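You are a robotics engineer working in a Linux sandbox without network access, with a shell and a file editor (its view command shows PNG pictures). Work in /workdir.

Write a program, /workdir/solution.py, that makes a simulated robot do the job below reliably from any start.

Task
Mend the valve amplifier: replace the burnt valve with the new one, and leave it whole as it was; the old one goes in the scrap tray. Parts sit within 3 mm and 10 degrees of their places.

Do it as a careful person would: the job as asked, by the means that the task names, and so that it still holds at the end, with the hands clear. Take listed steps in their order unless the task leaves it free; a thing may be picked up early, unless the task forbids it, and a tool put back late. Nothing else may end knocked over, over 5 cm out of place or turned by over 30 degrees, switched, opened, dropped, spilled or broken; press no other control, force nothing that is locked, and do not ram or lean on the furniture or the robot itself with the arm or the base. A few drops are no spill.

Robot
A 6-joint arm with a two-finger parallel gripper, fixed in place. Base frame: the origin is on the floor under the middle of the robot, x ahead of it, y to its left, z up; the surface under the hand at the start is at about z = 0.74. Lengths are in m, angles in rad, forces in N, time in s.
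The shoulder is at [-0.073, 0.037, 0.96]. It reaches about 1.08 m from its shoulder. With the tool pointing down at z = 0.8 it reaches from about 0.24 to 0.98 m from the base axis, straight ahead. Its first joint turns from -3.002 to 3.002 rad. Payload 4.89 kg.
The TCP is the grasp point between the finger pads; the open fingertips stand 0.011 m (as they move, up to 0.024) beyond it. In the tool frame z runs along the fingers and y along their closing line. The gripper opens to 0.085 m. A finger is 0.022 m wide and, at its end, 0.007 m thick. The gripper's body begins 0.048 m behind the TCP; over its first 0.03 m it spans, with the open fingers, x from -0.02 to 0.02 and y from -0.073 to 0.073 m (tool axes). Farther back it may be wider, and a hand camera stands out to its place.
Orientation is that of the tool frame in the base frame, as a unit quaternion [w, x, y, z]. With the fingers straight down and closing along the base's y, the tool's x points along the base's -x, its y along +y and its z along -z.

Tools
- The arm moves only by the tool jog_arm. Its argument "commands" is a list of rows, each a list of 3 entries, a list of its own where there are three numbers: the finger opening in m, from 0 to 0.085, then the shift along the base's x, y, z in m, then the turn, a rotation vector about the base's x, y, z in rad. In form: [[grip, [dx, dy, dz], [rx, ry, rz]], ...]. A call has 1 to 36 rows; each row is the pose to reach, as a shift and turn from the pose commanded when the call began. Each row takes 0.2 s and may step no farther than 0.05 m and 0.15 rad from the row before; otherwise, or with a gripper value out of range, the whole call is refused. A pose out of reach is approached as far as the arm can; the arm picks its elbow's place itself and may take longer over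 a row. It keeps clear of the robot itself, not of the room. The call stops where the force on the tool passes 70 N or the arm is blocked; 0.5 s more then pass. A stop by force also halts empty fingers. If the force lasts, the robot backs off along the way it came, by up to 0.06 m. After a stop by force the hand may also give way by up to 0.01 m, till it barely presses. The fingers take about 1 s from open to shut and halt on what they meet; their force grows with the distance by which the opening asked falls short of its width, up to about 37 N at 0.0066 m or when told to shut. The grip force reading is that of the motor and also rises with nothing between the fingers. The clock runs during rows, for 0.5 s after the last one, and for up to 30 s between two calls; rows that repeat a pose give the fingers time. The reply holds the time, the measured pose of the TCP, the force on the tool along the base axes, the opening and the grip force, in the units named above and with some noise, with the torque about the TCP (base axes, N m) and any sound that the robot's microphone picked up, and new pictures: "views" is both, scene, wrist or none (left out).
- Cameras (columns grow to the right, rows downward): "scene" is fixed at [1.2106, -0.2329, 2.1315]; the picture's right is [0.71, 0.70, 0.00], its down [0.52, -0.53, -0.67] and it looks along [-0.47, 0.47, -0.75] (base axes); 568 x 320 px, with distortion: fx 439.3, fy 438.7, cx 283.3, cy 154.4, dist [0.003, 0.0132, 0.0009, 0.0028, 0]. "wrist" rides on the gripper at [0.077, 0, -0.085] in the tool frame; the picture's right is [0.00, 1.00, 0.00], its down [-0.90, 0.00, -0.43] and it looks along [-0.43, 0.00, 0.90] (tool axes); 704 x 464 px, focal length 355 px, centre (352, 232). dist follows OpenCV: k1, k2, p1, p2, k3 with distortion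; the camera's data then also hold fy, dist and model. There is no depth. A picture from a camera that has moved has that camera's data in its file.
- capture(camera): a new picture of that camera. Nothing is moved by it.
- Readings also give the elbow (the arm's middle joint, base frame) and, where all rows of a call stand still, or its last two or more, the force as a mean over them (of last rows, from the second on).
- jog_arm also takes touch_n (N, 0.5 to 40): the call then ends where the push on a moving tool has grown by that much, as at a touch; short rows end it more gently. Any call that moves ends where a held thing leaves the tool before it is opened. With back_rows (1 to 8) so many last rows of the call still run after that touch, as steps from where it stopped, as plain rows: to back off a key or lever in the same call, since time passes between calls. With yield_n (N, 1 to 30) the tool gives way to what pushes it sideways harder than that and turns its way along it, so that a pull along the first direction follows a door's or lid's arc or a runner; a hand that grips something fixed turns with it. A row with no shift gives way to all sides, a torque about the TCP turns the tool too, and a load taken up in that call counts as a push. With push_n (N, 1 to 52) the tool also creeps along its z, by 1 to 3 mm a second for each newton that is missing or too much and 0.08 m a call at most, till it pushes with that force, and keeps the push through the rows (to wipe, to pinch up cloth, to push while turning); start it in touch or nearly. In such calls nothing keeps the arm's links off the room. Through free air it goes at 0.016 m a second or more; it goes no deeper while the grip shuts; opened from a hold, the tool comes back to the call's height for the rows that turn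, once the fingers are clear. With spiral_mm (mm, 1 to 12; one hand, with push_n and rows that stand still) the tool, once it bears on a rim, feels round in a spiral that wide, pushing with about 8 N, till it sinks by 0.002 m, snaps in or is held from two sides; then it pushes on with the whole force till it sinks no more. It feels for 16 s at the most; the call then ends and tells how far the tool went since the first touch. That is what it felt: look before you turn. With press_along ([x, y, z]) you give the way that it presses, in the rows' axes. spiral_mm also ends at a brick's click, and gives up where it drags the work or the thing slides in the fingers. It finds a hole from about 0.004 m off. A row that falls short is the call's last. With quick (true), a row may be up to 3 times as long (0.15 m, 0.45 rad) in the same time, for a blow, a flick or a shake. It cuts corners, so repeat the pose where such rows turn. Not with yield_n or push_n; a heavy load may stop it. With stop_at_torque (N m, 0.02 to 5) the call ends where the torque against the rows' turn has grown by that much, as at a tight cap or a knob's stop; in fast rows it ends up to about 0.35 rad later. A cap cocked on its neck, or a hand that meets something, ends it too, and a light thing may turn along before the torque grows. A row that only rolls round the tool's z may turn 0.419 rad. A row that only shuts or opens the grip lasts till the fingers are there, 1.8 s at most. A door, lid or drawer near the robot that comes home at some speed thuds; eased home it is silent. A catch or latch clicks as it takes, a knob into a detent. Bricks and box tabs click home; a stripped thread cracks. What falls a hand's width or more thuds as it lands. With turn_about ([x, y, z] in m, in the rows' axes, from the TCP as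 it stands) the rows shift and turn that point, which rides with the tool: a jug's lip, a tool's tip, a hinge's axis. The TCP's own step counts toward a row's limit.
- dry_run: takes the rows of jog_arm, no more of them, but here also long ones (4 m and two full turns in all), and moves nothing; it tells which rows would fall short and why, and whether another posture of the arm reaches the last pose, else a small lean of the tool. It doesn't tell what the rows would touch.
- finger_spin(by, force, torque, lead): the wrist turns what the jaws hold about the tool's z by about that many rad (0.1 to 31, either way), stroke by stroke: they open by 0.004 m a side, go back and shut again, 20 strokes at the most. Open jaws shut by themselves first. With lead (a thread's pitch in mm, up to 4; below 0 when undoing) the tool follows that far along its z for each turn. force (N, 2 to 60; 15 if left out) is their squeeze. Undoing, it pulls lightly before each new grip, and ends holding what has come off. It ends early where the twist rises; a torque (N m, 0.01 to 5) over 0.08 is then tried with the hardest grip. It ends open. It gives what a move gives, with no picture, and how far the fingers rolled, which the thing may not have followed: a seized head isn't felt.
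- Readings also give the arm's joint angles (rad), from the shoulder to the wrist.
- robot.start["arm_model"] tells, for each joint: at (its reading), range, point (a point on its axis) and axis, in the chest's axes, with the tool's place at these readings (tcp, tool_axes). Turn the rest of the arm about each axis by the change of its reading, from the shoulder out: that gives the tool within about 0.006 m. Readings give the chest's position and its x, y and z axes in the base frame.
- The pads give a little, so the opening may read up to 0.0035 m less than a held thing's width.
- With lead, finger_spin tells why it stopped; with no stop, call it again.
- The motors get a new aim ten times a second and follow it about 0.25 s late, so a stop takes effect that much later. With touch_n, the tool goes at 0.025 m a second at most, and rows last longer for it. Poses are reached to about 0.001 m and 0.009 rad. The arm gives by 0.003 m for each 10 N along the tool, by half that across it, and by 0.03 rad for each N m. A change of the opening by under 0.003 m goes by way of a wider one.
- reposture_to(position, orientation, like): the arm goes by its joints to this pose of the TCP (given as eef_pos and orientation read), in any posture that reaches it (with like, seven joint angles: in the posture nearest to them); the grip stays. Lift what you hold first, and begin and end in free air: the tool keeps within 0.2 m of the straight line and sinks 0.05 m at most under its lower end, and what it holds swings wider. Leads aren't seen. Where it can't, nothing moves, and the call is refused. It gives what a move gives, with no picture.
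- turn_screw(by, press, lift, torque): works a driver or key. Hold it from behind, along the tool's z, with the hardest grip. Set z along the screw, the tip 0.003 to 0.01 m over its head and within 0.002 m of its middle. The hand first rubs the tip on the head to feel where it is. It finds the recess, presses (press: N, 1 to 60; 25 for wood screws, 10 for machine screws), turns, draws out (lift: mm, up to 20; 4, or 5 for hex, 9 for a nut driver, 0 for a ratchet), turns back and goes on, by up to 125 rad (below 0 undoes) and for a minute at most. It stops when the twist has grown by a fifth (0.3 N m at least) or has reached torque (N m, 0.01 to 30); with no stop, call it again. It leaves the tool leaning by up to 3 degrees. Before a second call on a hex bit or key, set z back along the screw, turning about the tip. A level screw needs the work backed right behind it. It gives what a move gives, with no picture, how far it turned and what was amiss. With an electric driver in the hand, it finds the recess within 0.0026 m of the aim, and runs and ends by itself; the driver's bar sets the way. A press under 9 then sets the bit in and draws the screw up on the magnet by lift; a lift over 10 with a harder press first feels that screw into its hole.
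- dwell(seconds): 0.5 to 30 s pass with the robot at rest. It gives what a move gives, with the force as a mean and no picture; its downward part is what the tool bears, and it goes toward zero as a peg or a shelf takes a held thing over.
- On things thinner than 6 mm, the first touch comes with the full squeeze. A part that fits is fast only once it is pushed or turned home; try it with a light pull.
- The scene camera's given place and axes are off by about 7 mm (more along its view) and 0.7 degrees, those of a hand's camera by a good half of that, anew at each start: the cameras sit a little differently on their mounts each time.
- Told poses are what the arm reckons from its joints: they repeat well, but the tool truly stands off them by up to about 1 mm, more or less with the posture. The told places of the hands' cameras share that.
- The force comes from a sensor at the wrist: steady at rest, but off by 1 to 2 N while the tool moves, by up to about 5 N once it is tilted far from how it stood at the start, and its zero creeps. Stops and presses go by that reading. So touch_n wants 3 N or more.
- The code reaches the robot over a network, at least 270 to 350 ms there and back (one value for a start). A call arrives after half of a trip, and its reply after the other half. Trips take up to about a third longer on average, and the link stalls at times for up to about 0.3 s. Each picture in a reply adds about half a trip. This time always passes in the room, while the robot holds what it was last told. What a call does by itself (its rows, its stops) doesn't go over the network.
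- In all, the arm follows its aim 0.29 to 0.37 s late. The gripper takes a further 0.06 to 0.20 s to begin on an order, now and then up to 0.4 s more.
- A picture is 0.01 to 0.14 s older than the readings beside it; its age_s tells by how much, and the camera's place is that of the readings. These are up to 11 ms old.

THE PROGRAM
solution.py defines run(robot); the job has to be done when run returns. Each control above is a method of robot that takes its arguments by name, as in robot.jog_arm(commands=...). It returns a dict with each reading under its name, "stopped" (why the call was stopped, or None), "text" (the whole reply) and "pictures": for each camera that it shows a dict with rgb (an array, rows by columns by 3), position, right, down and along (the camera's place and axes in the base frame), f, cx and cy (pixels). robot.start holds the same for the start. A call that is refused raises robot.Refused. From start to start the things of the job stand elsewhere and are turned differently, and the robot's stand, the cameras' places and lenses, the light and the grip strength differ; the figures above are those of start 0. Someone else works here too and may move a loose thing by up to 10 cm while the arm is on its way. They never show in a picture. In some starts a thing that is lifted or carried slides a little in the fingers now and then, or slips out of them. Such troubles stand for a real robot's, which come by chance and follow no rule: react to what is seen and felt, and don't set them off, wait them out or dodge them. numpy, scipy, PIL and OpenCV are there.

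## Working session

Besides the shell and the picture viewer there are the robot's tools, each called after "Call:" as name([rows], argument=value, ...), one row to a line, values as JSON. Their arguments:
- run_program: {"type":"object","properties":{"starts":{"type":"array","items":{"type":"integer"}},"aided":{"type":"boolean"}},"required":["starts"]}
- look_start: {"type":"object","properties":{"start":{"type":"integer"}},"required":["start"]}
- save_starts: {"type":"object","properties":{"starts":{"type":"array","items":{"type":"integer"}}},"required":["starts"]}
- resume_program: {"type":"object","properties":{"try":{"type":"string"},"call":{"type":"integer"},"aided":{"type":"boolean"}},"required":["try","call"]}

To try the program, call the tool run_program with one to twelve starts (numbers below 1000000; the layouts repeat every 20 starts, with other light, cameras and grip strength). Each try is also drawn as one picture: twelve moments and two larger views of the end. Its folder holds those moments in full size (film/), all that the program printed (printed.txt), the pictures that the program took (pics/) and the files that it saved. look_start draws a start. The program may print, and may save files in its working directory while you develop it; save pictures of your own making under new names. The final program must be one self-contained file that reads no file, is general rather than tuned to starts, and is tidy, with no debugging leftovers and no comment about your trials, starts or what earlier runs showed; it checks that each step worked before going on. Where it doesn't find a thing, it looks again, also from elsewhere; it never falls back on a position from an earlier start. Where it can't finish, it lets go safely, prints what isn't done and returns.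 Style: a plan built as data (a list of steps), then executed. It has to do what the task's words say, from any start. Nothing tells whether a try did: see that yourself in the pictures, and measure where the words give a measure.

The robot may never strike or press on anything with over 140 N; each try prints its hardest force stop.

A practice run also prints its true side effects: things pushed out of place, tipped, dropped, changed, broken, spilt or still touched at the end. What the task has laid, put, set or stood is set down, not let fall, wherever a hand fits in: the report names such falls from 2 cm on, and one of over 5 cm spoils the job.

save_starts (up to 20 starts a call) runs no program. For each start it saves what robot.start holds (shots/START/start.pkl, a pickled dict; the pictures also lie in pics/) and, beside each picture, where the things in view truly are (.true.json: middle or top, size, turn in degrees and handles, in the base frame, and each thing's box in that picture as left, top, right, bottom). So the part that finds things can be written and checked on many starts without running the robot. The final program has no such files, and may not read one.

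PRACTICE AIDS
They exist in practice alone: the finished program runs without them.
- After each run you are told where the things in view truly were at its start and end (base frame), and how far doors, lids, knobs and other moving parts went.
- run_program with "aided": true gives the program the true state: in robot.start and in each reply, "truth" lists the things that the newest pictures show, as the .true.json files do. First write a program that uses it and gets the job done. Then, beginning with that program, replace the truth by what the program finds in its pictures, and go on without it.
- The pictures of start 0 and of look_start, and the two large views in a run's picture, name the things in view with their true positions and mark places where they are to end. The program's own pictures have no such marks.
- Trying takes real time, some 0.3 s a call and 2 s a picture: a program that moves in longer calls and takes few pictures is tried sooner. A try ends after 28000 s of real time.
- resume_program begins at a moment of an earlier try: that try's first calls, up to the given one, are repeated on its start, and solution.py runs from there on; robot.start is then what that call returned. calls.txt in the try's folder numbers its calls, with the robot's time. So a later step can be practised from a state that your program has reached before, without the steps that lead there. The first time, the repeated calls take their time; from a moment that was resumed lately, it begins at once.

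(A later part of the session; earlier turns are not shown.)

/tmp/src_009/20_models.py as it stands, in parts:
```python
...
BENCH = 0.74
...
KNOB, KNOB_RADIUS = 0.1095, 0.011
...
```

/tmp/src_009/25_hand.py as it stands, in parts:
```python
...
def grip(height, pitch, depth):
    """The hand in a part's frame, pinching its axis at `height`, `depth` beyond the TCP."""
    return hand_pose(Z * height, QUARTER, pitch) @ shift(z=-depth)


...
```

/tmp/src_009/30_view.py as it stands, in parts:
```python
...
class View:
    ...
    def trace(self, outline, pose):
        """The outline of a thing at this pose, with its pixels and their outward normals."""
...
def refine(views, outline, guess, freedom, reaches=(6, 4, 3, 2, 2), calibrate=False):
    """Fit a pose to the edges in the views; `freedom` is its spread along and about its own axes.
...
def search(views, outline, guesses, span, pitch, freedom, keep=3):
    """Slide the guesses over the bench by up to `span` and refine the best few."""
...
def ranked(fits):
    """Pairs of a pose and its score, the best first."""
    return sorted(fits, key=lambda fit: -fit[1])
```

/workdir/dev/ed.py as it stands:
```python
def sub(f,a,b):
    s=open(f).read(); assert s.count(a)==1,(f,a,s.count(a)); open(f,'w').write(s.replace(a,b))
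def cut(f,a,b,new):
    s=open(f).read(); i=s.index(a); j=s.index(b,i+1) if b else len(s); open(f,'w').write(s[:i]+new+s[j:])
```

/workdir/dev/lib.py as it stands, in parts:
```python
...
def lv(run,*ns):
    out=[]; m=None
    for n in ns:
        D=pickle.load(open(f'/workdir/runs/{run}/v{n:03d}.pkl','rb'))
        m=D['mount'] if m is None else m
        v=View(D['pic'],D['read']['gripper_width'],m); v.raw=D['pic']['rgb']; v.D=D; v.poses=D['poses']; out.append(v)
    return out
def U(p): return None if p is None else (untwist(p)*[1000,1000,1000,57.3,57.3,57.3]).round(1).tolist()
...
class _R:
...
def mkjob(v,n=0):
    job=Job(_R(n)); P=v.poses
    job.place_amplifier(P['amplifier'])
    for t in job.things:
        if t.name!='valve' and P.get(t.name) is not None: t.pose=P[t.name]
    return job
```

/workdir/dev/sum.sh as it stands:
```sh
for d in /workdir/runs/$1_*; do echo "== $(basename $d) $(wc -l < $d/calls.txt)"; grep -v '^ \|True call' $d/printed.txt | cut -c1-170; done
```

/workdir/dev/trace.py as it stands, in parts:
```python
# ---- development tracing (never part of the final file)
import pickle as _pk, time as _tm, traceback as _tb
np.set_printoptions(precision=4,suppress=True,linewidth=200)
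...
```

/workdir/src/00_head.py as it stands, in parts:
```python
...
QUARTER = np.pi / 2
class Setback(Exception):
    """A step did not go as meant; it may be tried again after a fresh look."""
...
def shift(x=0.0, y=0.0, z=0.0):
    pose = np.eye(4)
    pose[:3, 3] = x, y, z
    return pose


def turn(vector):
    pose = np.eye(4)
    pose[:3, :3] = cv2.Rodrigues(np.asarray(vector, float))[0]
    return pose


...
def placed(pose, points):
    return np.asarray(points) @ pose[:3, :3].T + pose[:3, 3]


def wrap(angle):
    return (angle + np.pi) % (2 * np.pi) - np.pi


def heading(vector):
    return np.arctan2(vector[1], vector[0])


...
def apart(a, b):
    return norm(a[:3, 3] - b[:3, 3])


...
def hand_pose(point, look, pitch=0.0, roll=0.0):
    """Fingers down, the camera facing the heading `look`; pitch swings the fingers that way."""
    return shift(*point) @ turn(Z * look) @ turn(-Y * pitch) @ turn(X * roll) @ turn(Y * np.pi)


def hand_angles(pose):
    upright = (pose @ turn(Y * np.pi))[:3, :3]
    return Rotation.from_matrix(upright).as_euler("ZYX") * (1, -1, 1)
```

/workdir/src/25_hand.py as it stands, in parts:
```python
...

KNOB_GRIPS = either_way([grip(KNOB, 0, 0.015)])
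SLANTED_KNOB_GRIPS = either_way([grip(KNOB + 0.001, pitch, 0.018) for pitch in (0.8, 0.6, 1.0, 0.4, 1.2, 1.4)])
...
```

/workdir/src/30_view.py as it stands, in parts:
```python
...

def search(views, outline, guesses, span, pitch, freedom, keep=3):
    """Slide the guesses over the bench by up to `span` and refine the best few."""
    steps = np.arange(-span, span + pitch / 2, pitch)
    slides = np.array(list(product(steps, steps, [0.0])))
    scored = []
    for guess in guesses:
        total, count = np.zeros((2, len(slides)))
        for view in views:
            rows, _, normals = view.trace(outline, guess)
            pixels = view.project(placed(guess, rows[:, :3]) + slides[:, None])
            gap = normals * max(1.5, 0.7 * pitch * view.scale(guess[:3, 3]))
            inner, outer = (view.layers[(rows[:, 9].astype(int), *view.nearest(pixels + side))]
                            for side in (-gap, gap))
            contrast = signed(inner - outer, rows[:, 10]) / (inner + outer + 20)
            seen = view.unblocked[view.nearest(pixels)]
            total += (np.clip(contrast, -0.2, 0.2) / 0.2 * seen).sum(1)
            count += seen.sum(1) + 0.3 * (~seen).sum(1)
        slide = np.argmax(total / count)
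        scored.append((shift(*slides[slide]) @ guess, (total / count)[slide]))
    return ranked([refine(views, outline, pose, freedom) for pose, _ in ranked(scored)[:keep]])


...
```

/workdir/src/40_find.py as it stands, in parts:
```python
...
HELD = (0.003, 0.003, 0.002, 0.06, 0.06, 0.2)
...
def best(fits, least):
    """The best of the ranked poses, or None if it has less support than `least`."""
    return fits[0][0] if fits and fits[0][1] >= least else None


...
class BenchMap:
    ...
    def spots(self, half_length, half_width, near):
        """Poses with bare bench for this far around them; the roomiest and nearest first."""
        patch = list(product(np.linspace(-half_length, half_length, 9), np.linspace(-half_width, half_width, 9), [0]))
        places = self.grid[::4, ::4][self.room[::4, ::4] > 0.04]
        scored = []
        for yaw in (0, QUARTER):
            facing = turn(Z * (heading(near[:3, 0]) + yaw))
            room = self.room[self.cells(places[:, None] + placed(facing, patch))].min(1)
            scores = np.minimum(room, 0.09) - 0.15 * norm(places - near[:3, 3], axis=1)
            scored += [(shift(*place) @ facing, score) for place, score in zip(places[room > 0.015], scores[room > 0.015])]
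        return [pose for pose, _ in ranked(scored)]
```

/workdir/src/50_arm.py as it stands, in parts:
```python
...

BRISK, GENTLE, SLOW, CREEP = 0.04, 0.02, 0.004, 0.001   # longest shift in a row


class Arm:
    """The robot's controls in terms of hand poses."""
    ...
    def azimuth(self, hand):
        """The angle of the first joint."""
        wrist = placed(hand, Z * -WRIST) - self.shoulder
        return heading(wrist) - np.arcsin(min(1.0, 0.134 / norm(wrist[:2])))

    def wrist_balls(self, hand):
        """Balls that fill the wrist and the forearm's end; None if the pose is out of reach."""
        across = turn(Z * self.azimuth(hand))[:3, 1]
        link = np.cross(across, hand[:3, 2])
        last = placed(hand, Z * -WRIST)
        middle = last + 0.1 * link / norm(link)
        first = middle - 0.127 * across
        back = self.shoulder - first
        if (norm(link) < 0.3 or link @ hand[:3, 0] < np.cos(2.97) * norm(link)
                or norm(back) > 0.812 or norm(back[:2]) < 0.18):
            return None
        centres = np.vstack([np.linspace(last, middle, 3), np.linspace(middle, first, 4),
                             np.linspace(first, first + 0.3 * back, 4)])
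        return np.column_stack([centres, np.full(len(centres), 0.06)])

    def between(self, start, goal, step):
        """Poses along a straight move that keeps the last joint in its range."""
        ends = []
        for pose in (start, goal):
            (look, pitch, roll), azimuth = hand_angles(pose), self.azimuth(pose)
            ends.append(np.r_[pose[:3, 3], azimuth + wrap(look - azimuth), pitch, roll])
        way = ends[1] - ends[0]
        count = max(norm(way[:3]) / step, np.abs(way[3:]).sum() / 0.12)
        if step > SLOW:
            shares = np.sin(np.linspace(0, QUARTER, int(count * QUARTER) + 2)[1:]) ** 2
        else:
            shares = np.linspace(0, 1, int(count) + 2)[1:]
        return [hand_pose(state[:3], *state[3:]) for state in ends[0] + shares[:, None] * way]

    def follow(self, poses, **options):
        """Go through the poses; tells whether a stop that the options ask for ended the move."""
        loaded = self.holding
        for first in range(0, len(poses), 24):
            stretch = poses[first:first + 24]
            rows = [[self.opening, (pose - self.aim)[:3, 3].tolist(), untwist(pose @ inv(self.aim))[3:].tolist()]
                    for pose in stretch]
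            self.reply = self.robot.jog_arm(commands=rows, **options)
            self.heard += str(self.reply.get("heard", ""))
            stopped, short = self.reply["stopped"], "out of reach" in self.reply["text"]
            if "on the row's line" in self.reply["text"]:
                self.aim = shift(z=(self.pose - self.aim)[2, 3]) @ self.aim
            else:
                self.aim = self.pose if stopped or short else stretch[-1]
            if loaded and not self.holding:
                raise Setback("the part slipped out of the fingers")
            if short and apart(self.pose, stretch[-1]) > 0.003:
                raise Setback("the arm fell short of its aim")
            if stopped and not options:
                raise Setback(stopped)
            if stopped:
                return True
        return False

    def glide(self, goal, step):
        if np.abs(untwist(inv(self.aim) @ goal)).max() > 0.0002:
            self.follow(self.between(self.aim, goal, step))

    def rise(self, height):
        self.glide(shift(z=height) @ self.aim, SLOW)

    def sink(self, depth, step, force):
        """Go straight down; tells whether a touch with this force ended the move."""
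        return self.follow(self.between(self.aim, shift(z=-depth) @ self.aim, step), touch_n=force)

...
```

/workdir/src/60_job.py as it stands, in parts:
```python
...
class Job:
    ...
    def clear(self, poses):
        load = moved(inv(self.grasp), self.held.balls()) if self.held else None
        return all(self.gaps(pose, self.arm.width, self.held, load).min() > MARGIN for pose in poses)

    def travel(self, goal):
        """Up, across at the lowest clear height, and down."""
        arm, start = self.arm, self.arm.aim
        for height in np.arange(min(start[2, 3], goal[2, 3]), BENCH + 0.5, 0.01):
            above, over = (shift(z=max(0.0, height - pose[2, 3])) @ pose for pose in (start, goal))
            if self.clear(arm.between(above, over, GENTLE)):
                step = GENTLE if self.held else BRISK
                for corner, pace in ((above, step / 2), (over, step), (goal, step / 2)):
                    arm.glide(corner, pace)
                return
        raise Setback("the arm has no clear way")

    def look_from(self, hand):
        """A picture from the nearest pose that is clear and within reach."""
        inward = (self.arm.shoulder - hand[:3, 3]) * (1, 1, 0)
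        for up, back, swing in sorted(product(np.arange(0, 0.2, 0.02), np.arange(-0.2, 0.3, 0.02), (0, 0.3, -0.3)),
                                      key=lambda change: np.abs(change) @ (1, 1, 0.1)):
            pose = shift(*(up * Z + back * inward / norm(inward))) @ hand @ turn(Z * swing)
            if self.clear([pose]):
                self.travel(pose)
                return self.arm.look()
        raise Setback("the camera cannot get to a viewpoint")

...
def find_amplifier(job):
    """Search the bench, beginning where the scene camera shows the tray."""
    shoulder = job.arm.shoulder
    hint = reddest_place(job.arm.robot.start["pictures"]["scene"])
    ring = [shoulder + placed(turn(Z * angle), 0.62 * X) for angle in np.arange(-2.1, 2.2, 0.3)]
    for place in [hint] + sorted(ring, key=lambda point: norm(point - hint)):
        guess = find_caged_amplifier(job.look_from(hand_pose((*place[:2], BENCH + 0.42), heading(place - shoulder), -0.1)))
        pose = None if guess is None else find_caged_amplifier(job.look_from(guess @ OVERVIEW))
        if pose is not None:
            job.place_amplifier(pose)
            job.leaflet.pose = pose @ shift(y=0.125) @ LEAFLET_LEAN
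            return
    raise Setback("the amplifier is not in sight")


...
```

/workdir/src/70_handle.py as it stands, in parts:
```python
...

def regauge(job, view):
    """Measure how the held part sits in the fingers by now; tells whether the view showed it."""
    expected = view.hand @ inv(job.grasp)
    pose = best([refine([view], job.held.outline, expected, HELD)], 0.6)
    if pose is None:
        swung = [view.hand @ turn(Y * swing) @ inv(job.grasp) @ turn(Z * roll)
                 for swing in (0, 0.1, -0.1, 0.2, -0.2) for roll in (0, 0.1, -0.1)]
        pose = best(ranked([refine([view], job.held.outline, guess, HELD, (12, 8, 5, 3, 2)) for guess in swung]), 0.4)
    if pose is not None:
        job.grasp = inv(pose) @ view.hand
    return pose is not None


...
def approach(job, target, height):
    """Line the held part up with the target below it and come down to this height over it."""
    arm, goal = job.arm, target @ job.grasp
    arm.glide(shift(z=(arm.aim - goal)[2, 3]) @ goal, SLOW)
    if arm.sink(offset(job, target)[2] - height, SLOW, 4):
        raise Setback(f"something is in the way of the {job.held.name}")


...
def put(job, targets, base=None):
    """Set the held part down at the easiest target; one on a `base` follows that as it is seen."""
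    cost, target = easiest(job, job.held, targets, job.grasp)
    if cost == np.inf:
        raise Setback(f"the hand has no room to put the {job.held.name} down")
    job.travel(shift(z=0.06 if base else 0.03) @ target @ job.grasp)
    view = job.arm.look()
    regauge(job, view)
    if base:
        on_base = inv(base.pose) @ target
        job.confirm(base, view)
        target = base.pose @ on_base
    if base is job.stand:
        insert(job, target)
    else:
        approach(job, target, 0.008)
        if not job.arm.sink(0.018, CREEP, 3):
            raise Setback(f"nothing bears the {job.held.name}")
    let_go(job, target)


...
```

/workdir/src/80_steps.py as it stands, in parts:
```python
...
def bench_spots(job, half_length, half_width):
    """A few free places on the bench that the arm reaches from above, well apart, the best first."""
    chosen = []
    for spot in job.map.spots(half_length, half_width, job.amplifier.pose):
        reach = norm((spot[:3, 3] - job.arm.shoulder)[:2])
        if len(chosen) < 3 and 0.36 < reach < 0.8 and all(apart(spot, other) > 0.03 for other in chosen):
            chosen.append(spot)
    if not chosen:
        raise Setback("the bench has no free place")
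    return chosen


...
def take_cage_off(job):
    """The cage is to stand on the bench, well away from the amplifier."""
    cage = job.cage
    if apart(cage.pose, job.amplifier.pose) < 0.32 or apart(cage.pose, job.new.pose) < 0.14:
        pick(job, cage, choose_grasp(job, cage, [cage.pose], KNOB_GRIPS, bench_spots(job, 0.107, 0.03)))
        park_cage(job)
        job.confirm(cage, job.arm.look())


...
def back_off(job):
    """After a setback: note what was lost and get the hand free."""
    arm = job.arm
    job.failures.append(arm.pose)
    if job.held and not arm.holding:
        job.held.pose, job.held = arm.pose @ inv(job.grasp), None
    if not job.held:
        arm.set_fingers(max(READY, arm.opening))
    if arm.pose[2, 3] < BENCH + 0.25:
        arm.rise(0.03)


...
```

View /tmp/a.png

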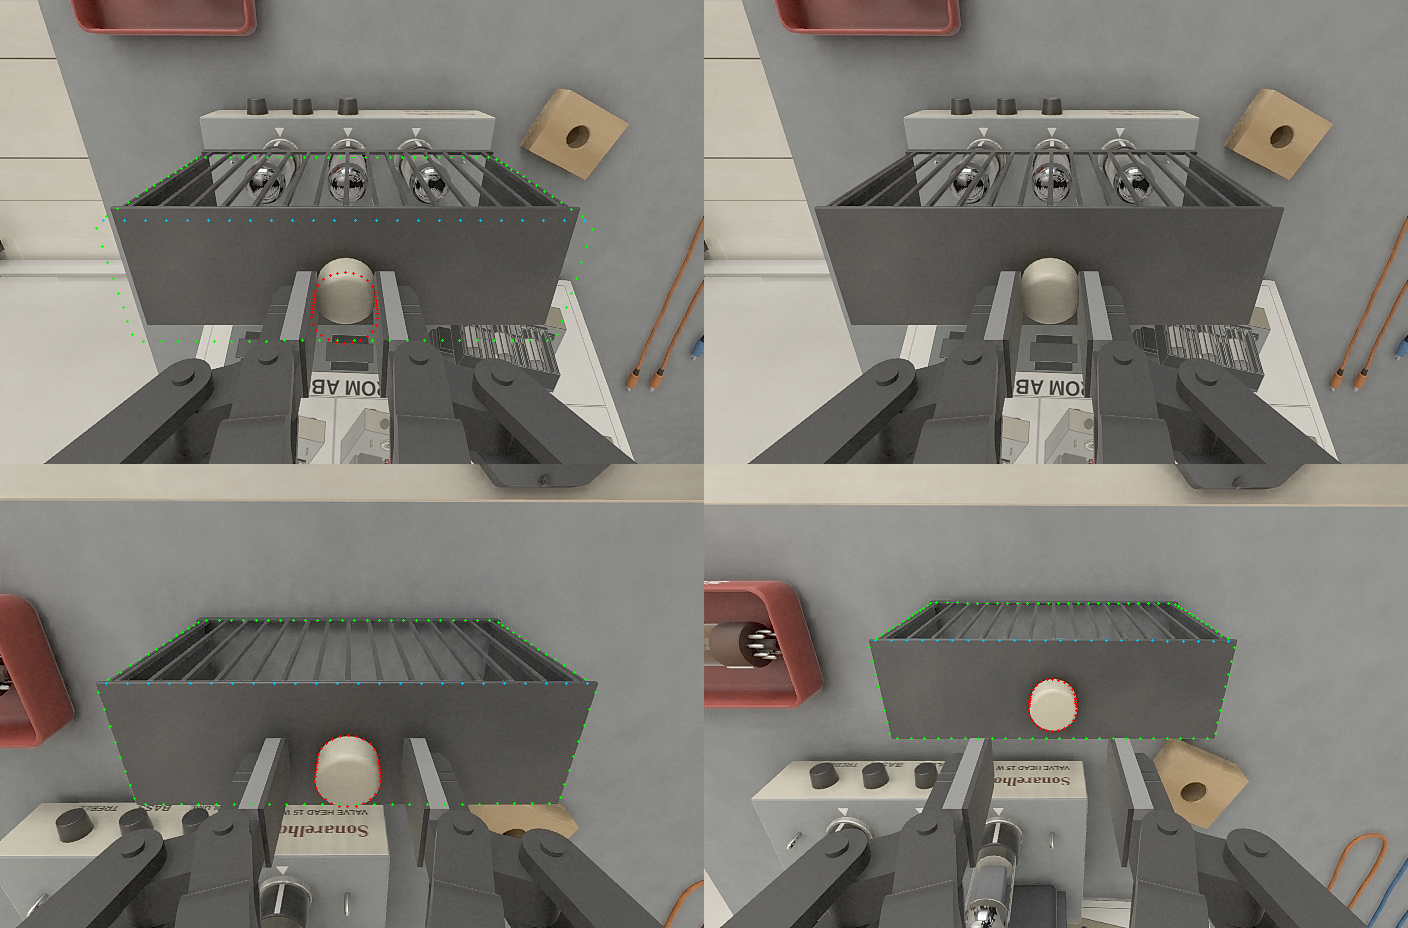

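```bash
cd /workdir; for d in runs/00[89]_* runs/011_*; do echo "$d: $(grep -A1 '^   pic' $d/printed.txt | grep 'fit \(hover\|regauge\)' | python3 -c "
import sys,re
for l in sys.stdin:
    w=l.split(); d=eval(l.split(' d ')[1])
    if max(map(abs,d))>1.6 or float(w[3])<0.55: print(w[2],w[3],d,end='; ')
" | cut -c1-400)"; done; grep -l 'thud\|left the tool' runs/00*/printed.txt; grep -H 'thud\|left the tool' runs/00[1-7]*/printed.txt | grep -v STOP | cut -c1-100
```

```text
runs/008_start0: 
runs/008_start19: cage 0.6 [-0.7, -2.2, 0.2, -0.9, 0.3, 0.3]; 
runs/008_start4: valve 0.46 [0.1, -0.8, 0.7, -1.9, 0.2, -0.1]; 
runs/009_start0: 
runs/009_start15: 
runs/009_start16: cage 0.23 [0.8, 3.2, 0.1, 1.9, -0.3, -0.3]; cage 0.3 [3.0, 1.4, -0.5, 0.6, -1.5, -1.3]; 
runs/009_start4: valve 0.6 [-0.1, 2.6, 0.1, 0.7, -0.2, -0.0]; 
runs/011_start1: valve 0.84 [-0.9, 2.5, -2.0, 0.1, 0.5, -0.2]; 
runs/011_start15: valve 0.71 [-1.1, 2.0, 0.0, -0.2, 0.5, -0.1]; cage 0.36 [0.1, -0.3, 1.2, 0.1, -0.0, 0.1]; cage 0.27 [-1.9, 1.0, -0.6, 0.7, 0.5, 0.3]; cage 0.3 [-3.2, -0.2, -0.9, -0.3, 1.0, 0.9]; cage 0.29 [-0.6, -1.5, -0.3, -0.4, 0.2, 0.1]; cage 0.28 [-1.0, -0.4, -2.0, -0.8, 0.6, 0.6]; cage 0.29 [-0.5, -0.8, -1.7, -0.4, 0.0, -0.3]; cage 0.29 [-0.8, -1.5, -2.0, -0.8, 0.1, -0.1]; cage 0.31 [-1.1, -1.0, -3.0, -0.9, 
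runs/011_start16: valve 0.72 [-0.5, 1.9, -0.6, 0.3, -0.3, 0.0]; valve 0.86 [-0.5, 1.7, 0.5, 0.7, -0.0, 0.1]; 
runs/011_start4: valve 0.7 [-0.9, 1.5, 1.9, 0.5, 0.5, 0.0]; valve 0.75 [-0.6, 2.1, 0.2, 0.6, -0.2, -0.2]; burnt_valve 0.8 [-0.2, 2.7, 0.3, 1.3, -0.3, -0.1]; 
runs/006_start2/printed.txt
runs/007_start13/printed.txt
runs/007_start16/printed.txt
runs/007_start17/printed.txt
runs/007_start19/printed.txt
runs/007_start8/printed.txt
runs/006_start2/printed.txt:lift t 147.2 p [0.0299, 0.5595, 0.9625] err [0. 0. 0.] rot [0. 0. 0.] F 
runs/007_start13/printed.txt:lift t 157.6 p [0.0801, 0.4604, 1.0154] err [ 0.1 -0.6  0.4] rot [-0.24
runs/007_start13/printed.txt:carry t 158.6 p [0.0803, 0.4603, 1.0159] err [0. 0. 0.] rot [0. 0. 0.] 
runs/007_start16/printed.txt:pull t 78.4 p [0.6367, 0.6632, 0.9189] err [0. 0. 0.] rot [0. 0. 0.] F 
runs/007_start16/printed.txt:lift t 163.6 p [0.5828, 0.6681, 0.922] err [0. 0. 0.] rot [0. 0. 0.] F 
runs/007_start17/printed.txt:lift t 43.3 p [0.5794, 0.5202, 0.9825] err [0. 0. 0.] rot [0. 0. 0.] F 
runs/007_start17/printed.txt:lift t 145.1 p [0.5896, 0.5186, 0.9249] err [0. 0. 0.] rot [0. 0. 0.] F
runs/007_start17/printed.txt:carry t 146.5 p [0.5815, 0.5192, 0.9418] err [0. 0. 0.] rot [0. 0. 0.] 
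runs/007_start19/printed.txt:lift t 142.2 p [0.1303, 0.5597, 1.015] err [-0.7 -0.3  0. ] rot [0. 0. 
runs/007_start19/printed.txt:carry t 143.2 p [0.1312, 0.5596, 1.0152] err [0. 0. 0.] rot [0. 0. 0.] 
runs/007_start8/printed.txt:lift t 156.5 p [0.0805, 0.5082, 0.9799] err [0. 0. 0.] rot [0. 0. 0.] F 
```

```bash
cd /workdir; cat > /tmp/e.py <<'E'
exec(open('/workdir/dev/ed.py').read())
A='/workdir/src/50_arm.py'; J='/workdir/src/60_job.py'; H='/workdir/src/70_handle.py'; S='/workdir/src/80_steps.py'; F='/workdir/src/40_find.py'; V='/workdir/src/30_view.py'
sub(A,'''CREEP = 0.04, 0.02, 0.004, 0.001   # longest shift in a row
''','''CREEP = 0.04, 0.02, 0.004, 0.001   # longest shift in a row
UPPER_ARM, FOREARM = 0.425, 0.392
EASY_REACH = 0.6
''')
sub(A,'''        back = self.shoulder - first
        if (norm(link) < 0.3 or link @ hand[:3, 0] < np.cos(2.97) * norm(link)
                or norm(back) > 0.812 or norm(back[:2]) < 0.18):
            return None
        centres = np.vstack([np.linspace(last, middle, 3), np.linspace(middle, first, 4),
                             np.linspace(first, first + 0.3 * back, 4)])
''','''        span = first - self.shoulder
        if (norm(link) < 0.3 or link @ hand[:3, 0] < np.cos(2.97) * norm(link)
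                or not 0.2 < norm(span) < UPPER_ARM + FOREARM - 0.005):
            return None
        bend = np.arccos((UPPER_ARM ** 2 + span @ span - FOREARM ** 2) / (2 * UPPER_ARM * norm(span)))
        if np.arcsin(span[2] / norm(span)) + bend > QUARTER + 0.25:     # the upper arm leans back no farther
            return None
        centres = np.vstack([np.linspace(last, middle, 3), np.linspace(middle, first, 4),
                             np.linspace(first, first - 0.3 * span, 4)])
''')
cut(A,'    def between(','    def follow(','''    def polar(self, hand):
        """A pose as bearing and distance from the shoulder, height, and angles within the last joint's range."""
        (look, pitch, roll), azimuth, out = hand_angles(hand), self.azimuth(hand), hand[:2, 3] - self.shoulder[:2]
        return np.array([heading(out), norm(out), hand[2, 3], azimuth + wrap(look - azimuth), pitch, roll])

    def from_polar(self, bearing, distance, height, *angles):
        return hand_pose(placed(shift(*self.shoulder[:2], height) @ turn(Z * bearing), distance * X), *angles)

    def eased(self, hand, share, height):
        """The pose raised to this height and moved by this share towards an easy posture."""
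        state = self.polar(hand)
        state[[1, 4]] += share * ((EASY_REACH, 0) - state[[1, 4]])
        state[2] = max(state[2], height)
        return self.from_polar(*state)

    def between(self, start, goal, step):
        """Poses along a move that curves round the robot; a fast one begins and ends softly."""
        first, last = self.polar(start), self.polar(goal)
        way = last - first
        count = max(norm(way[:3] * (max(first[1], last[1]), 1, 1)) / step, np.abs(way[3:]).sum() / 0.12)
        if step > SLOW:
            shares = np.sin(np.linspace(0, QUARTER, int(count * QUARTER) + 2)[1:]) ** 2
        else:
            shares = np.linspace(0, 1, int(count) + 2)[1:]
        return [self.from_polar(*state) for state in first + shares[:, None] * way]

''')
cut(J,'    def travel(','    def look_from(','''    def lifted_clear(self, hand):
        for height in np.arange(0, 0.3, 0.01):
            if self.clear([shift(z=height) @ hand]):
                return shift(z=height) @ hand
        raise Setback("the hand cannot get clear")

    def travel(self, goal):
        """Up, across at the lowest clear height, and down; if need be by way of easier postures."""
        arm = self.arm
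        ends = self.lifted_clear(arm.aim), self.lifted_clear(goal)
        for share, height in product((0, 0.5, 1), np.arange(min(end[2, 3] for end in ends), BENCH + 0.6, 0.01)):
            corners = [arm.eased(end, share, height) for end in ends]
            route = [ends[0], *corners, ends[1]]
            if all(self.clear(arm.between(a, b, GENTLE)) for a, b in zip(route, route[1:])):
                for corner in route if share else corners:
                    arm.glide(corner, GENTLE if self.held else BRISK)
                arm.glide(goal, GENTLE)
                return
        raise Setback("the arm has no clear way")

''')
sub(V,'''def search(views, outline, guesses, span, pitch, freedom, keep=3):
    """Slide the guesses over the bench by up to `span` and refine the best few."""''','''def search(views, outline, guesses, span, pitch, freedom, keep=3, plane=(X, Y)):
    """Slide the guesses in a plane by up to `span` and refine the best few."""''')
sub(V,'np.array(list(product(steps, steps, [0.0])))','np.array(list(product(steps, steps))) @ plane')
cut(H,'    expected = view.hand','    if pose is not None:','''    fits = [refine([view], job.held.outline, view.hand @ inv(job.grasp), HELD)]
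    if best(fits, 0.65) is None:
        swung = [view.hand @ turn(Y * swing) @ inv(job.grasp) @ turn(Z * roll)
                 for swing in np.linspace(-0.3, 0.3, 21) for roll in np.linspace(-0.16, 0.16, 9)]
        fits += search([view], job.held.outline, swung, 0.018, 0.0015, HELD, 12, view.hand[:3, ::2].T)
    pose = best(ranked(fits), 0.5)
''')
sub(H,'''    regauge(job, view)
    if base:''','''    doubt = 0.008 if regauge(job, view) else 0.025
    if base:''')
sub(H,'''        approach(job, target, 0.008)
        if not job.arm.sink(0.018, CREEP, 3):''','''        approach(job, target, doubt)
        if not job.arm.sink(2 * doubt, CREEP, 3):''')
sub(S,'0.36 < reach','0.42 < reach')
sub(S,'''    if arm.pose[2, 3] < BENCH + 0.25:
        arm.rise(0.03)''','''    arm.glide(job.lifted_clear(arm.aim), SLOW)''')
sub(F,'np.minimum(room, 0.09) - 0.15 *','np.minimum(room, 0.1) - 0.08 *')
sub(S,'apart(cage.pose, job.amplifier.pose) < 0.32','apart(cage.pose, job.amplifier.pose) < 0.25')
sub('/workdir/src/25_hand.py','grip(KNOB, 0, 0.015)','grip(KNOB, 0, 0.013)')
T='/workdir/dev/trace.py'
sub(T,"import pickle as _pk,","import warnings; warnings.simplefilter('ignore')\nimport pickle as _pk,")
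E
python3 /tmp/e.py; cat > /tmp/t.py <<'E'
exec(open('/workdir/dev/lib.py').read())
print([np.round(_R(n).start['chest position'],3).tolist() for n in range(0,20,4)])
for n in(156,161,173,189):
    v,=lv('011_start15',n); job=mkjob(v,15); job.held=job.cage; job.grasp=lv('011_start15',156)[0].D['grasp']; t=time.time()
    ok=regauge(job,v); p=v.hand@inv(job.grasp)
    print(ok,U(p@shift(z=.058)),refine([v],cage_outline,p,HELD)[1],[x['centre'] for x in v.D['truth'] if 'cage' in x['name']],time.time()-t)
E
python3 /tmp/t.py; sh dev/mk.sh dev/trace.py
```

```text
[[-0.0, 0.0, 0.96], [0.0, -0.0, 0.96], [-0.0, -0.0, 0.96], [0.0, -0.0, 0.96], [0.0, -0.0, 0.96]]
True [531.4, 519.2, 944.1, -0.1, 0.2, -0.1] 0.926829268292683 [[0.53, 0.519, 0.945]] 1.5273125171661377
True [431.5, 395.6, 814.9, 8.4, 0.1, -0.1] 0.9349593495934959 [[0.43, 0.395, 0.815]] 1.4499611854553223
True [431.6, 393.4, 815.1, 6.6, 0.1, -0.1] 0.9758064516129032 [[0.43, 0.393, 0.815]] 1.5378329753875732
True [392.0, 391.1, 815.0, 3.9, 0.2, -0.1] 0.937007874015748 [[0.39, 0.391, 0.815]] 1.4480528831481934
1458 solution.py
```

Call:
run_program(starts=[15,1,13,17,8,2,5,11], aided=true)

```text
start 15: the program ran to its end; ended at 427 s after 178 calls; force stops 0; side effects: none; picture: runs/012_start15/film.png
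truly, at the start (base frame, m): valve middle [0.472, 0.52, 0.832], turned 0.0 degrees; valve middle [0.53, 0.52, 0.832], turned 0.0 degrees; valve middle [0.373, 0.591, 0.756], turned 154.0 degrees; valve cage middle [0.53, 0.52, 0.854], turned 0.0 degrees; burnt valve middle [0.588, 0.52, 0.832], turned 0.0 degrees; scrap top [0.68, 0.38, 0.744], turned 0.0 degrees; amplifier chassis middle [0.53, 0.553, 0.799], turned 0.0 degrees; valve stand middle [0.312, 0.507, 0.752], turned -25.0 degrees; leaflet middle [0.477, 0.767, 0.873], turned -3.0 degrees; scrap tray middle [0.68, 0.38, 0.756], turned 0.0 degrees
truly, at the end (base frame, m): valve middle [0.472, 0.52, 0.832], turned 0.0 degrees; valve middle [0.53, 0.52, 0.832], turned 0.0 degrees; valve middle [0.588, 0.52, 0.832], turned 0.0 degrees; valve cage middle [0.53, 0.52, 0.854], turned 0.0 degrees; burnt valve middle [0.669, 0.37, 0.759], turned -87.0 degrees; scrap top [0.68, 0.38, 0.744], turned 0.0 degrees; scrap tray middle [0.68, 0.38, 0.756], turned 0.0 degrees; amplifier chassis middle [0.53, 0.553, 0.799], turned 0.0 degrees

start 1: the program ran to its end; ended at 463 s after 177 calls; force stops 0; side effects: none; picture: runs/012_start1/film.png
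truly, at the start (base frame, m): valve middle [0.372, 0.47, 0.832], turned 0.0 degrees; valve middle [0.43, 0.47, 0.832], turned 0.0 degrees; valve middle [0.379, 0.292, 0.755], turned 49.0 degrees; valve cage middle [0.43, 0.47, 0.854], turned 0.0 degrees; burnt valve middle [0.488, 0.47, 0.832], turned 0.0 degrees; scrap top [0.58, 0.33, 0.744], turned 0.0 degrees; valve stand middle [0.292, 0.349, 0.752], turned 32.0 degrees; orange power lead middle [0.01, 0.652, 0.742]; amplifier chassis middle [0.43, 0.504, 0.799], turned 0.0 degrees
truly, at the end (base frame, m): valve middle [0.372, 0.47, 0.832], turned 0.0 degrees; valve middle [0.43, 0.47, 0.832], turned 0.0 degrees; valve middle [0.488, 0.47, 0.832], turned 1.0 degrees; valve cage middle [0.43, 0.47, 0.854], turned 0.0 degrees; burnt valve middle [0.567, 0.32, 0.759], turned -87.0 degrees; scrap top [0.58, 0.33, 0.744], turned 0.0 degrees; valve stand middle [0.292, 0.35, 0.752], turned 32.0 degrees; scrap tray middle [0.58, 0.33, 0.756], turned 0.0 degrees; amplifier chassis middle [0.43, 0.503, 0.799], turned 0.0 degrees

start 13: the program ran to its end; ended at 424 s after 170 calls; force stops 0; side effects: none; picture: runs/012_start13/film.png
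truly, at the start (base frame, m): valve middle [0.472, 0.52, 0.832], turned 0.0 degrees; valve middle [0.53, 0.52, 0.832], turned 0.0 degrees; valve middle [0.293, 0.477, 0.786], turned 75.0 degrees; valve cage middle [0.53, 0.52, 0.854], turned 0.0 degrees; burnt valve middle [0.588, 0.52, 0.832], turned 0.0 degrees; scrap top [0.503, 0.377, 0.744], turned -132.0 degrees; orange power lead middle [0.11, 0.702, 0.742]; blue power lead middle [0.04, 0.672, 0.742]; valve stand middle [0.36, 0.39, 0.752], turned 0.0 degrees
truly, at the end (base frame, m): valve middle [0.472, 0.52, 0.832], turned 0.0 degrees; valve middle [0.53, 0.52, 0.832], turned 0.0 degrees; valve middle [0.588, 0.52, 0.832], turned 0.0 degrees; valve cage middle [0.53, 0.52, 0.854], turned 0.0 degrees; burnt valve middle [0.512, 0.386, 0.759], turned 141.0 degrees; scrap top [0.503, 0.377, 0.744], turned -132.0 degrees; scrap tray middle [0.503, 0.377, 0.756], turned -132.0 degrees; amplifier chassis middle [0.53, 0.553, 0.799], turned 0.0 degrees; valve stand middle [0.36, 0.39, 0.752], turned 0.0 degrees

start 17: the program ran to its end; ended at 487 s after 191 calls; force stops 0; side effects: none; picture: runs/012_start17/film.png
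truly, at the start (base frame, m): valve middle [0.522, 0.52, 0.832], turned 0.0 degrees; valve middle [0.58, 0.52, 0.832], turned 0.0 degrees; valve middle [0.309, 0.466, 0.786], turned -139.0 degrees; valve cage middle [0.58, 0.52, 0.854], turned 0.0 degrees; burnt valve middle [0.638, 0.52, 0.832], turned 0.0 degrees; scrap top [0.73, 0.38, 0.744], turned 0.0 degrees
truly, at the end (base frame, m): valve middle [0.522, 0.52, 0.832], turned 0.0 degrees; valve middle [0.58, 0.52, 0.832], turned 0.0 degrees; valve middle [0.638, 0.52, 0.832], turned -2.0 degrees; valve cage middle [0.58, 0.52, 0.854], turned 0.0 degrees; burnt valve middle [0.744, 0.37, 0.759], turned 97.0 degrees; scrap top [0.73, 0.38, 0.744], turned 0.0 degrees; scrap tray middle [0.73, 0.38, 0.756], turned 0.0 degrees; amplifier chassis middle [0.58, 0.553, 0.799], turned 0.0 degrees; valve stand middle [0.41, 0.39, 0.752], turned 0.0 degrees

start 8: the program ran to its end; ended at 310 s after 127 calls; force stops 0; side effects: none; picture: runs/012_start8/film.png
truly, at the start (base frame, m): valve middle [0.472, 0.57, 0.832], turned 0.0 degrees; valve middle [0.53, 0.57, 0.832], turned 0.0 degrees; valve middle [0.279, 0.527, 0.786], turned -175.0 degrees; valve cage middle [0.53, 0.57, 0.854], turned 0.0 degrees; burnt valve middle [0.588, 0.57, 0.832], turned 0.0 degrees; scrap top [0.68, 0.43, 0.744], turned 0.0 degrees
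truly, at the end (base frame, m): valve middle [0.472, 0.57, 0.832], turned 0.0 degrees; valve middle [0.53, 0.57, 0.832], turned 0.0 degrees; valve middle [0.588, 0.57, 0.832], turned -5.0 degrees; valve cage middle [0.53, 0.57, 0.854], turned 0.0 degrees; burnt valve middle [0.668, 0.431, 0.759], turned -89.0 degrees; scrap top [0.68, 0.43, 0.744], turned 0.0 degrees; scrap tray middle [0.68, 0.43, 0.756], turned 0.0 degrees; amplifier chassis middle [0.53, 0.604, 0.799], turned 0.0 degrees; valve stand middle [0.36, 0.44, 0.752], turned 0.0 degrees

start 2: the program ran to its end; ended at 289 s after 125 calls; force stops 0; side effects: none; picture: runs/012_start2/film.png
truly, at the start (base frame, m): valve middle [0.422, 0.62, 0.832], turned 0.0 degrees; valve middle [0.48, 0.62, 0.832], turned 0.0 degrees; valve middle [0.434, 0.533, 0.786], turned 28.0 degrees; valve cage middle [0.48, 0.62, 0.854], turned 0.0 degrees; burnt valve middle [0.538, 0.62, 0.832], turned 0.0 degrees; scrap top [0.63, 0.48, 0.744], turned 0.0 degrees; valve stand middle [0.31, 0.49, 0.752], turned 0.0 degrees
truly, at the end (base frame, m): valve middle [0.422, 0.62, 0.832], turned 0.0 degrees; valve middle [0.48, 0.62, 0.832], turned 0.0 degrees; valve middle [0.538, 0.62, 0.832], turned 0.0 degrees; valve cage middle [0.48, 0.62, 0.854], turned 0.0 degrees; burnt valve middle [0.642, 0.489, 0.759], turned 93.0 degrees; scrap top [0.63, 0.48, 0.744], turned 0.0 degrees; scrap tray middle [0.63, 0.48, 0.756], turned 0.0 degrees; amplifier chassis middle [0.48, 0.653, 0.799], turned 0.0 degrees; valve stand middle [0.31, 0.49, 0.752], turned 0.0 degrees

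start 5: the program ran to its end; ended at 285 s after 126 calls; force stops 0; side effects: none; picture: runs/012_start5/film.png
truly, at the start (base frame, m): valve middle [0.572, 0.57, 0.832], turned 0.0 degrees; valve middle [0.63, 0.57, 0.832], turned 0.0 degrees; valve middle [0.556, 0.433, 0.786], turned -32.0 degrees; valve cage middle [0.63, 0.57, 0.854], turned 0.0 degrees; burnt valve middle [0.688, 0.57, 0.832], turned 0.0 degrees; scrap top [0.645, 0.426, 0.744], turned 95.0 degrees; valve stand middle [0.46, 0.44, 0.752], turned 0.0 degrees; orange power lead middle [0.21, 0.752, 0.742]; blue power lead middle [0.14, 0.722, 0.742]; green power plug middle [0.087, 0.78, 0.745], turned 0.0 degrees; blue power plug middle [0.157, 0.84, 0.745], turned 0.0 degrees
truly, at the end (base frame, m): valve middle [0.572, 0.57, 0.832], turned 0.0 degrees; valve middle [0.63, 0.57, 0.832], turned 0.0 degrees; valve middle [0.688, 0.57, 0.832], turned 0.0 degrees; valve cage middle [0.63, 0.57, 0.854], turned 0.0 degrees; burnt valve middle [0.652, 0.441, 0.759], turned -168.0 degrees; scrap top [0.645, 0.426, 0.744], turned 95.0 degrees; scrap tray middle [0.645, 0.426, 0.756], turned 95.0 degrees; amplifier chassis middle [0.63, 0.603, 0.799], turned 0.0 degrees; valve stand middle [0.46, 0.44, 0.752], turned 0.0 degrees

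start 11: the program ran to its end; ended at 336 s after 139 calls; force stops 0; side effects: none; picture: runs/012_start11/film.png
truly, at the start (base frame, m): valve middle [0.372, 0.57, 0.832], turned 0.0 degrees; valve middle [0.43, 0.57, 0.832], turned 0.0 degrees; valve middle [0.143, 0.405, 0.786], turned -156.0 degrees; valve cage middle [0.43, 0.57, 0.854], turned 0.0 degrees; burnt valve middle [0.488, 0.57, 0.832], turned 0.0 degrees; scrap top [0.48, 0.452, 0.744], turned -174.0 degrees; scrap tray middle [0.48, 0.452, 0.756], turned -174.0 degrees
truly, at the end (base frame, m): valve middle [0.372, 0.57, 0.832], turned 0.0 degrees; valve middle [0.43, 0.57, 0.832], turned 0.0 degrees; valve middle [0.488, 0.57, 0.832], turned 0.0 degrees; valve cage middle [0.43, 0.57, 0.854], turned 0.0 degrees; burnt valve middle [0.493, 0.461, 0.759], turned 100.0 degrees; scrap top [0.48, 0.452, 0.744], turned -174.0 degrees; scrap tray middle [0.48, 0.452, 0.756], turned -174.0 degrees; amplifier chassis middle [0.43, 0.603, 0.799], turned 0.0 degrees; valve stand middle [0.26, 0.44, 0.752], turned 0.0 degrees
```

```bash
cd /workdir; sh dev/sum.sh 012
```

```text
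== 012_start1 177
Setback (take the cage off): the arm fell short of its aim.
The new valve sits 0.7 mm and 0.6 degrees off.
The cage sits 0.4 mm and 0.2 degrees off.
Done.
== 012_start11 139
The new valve sits 0.6 mm and 0.2 degrees off.
The cage sits 0.5 mm and 0.5 degrees off.
Done.
== 012_start13 170
Setback (find the new valve and the scrap tray): the new valve is not in sight.
Setback (find the new valve and the scrap tray): the camera cannot get to a viewpoint.
The new valve sits 0.4 mm and 0.3 degrees off.
The cage sits 0.3 mm and 0.2 degrees off.
Done.
== 012_start15 178
The new valve sits 0.9 mm and 0.4 degrees off.
The cage sits 0.1 mm and 0.2 degrees off.
Done.
== 012_start17 191
Setback (take the cage off): the part slipped out of the fingers.
The new valve sits 0.6 mm and 2.3 degrees off.
Setback (put the cage back): the amplifier is no longer where it was.
Setback (put the cage back): the part slipped out of the fingers.
The cage sits 0.5 mm and 0.1 degrees off.
Done.
== 012_start2 125
The new valve sits 0.6 mm and 0.3 degrees off.
The cage sits 0.5 mm and 0.5 degrees off.
Done.
== 012_start5 126
The new valve sits 0.7 mm and 0.2 degrees off.
The cage sits 0.1 mm and 0.1 degrees off.
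Done.
== 012_start8 127
The new valve sits 0.4 mm and 4.6 degrees off.
The cage sits 0.2 mm and 0.2 degrees off.
Done.
```

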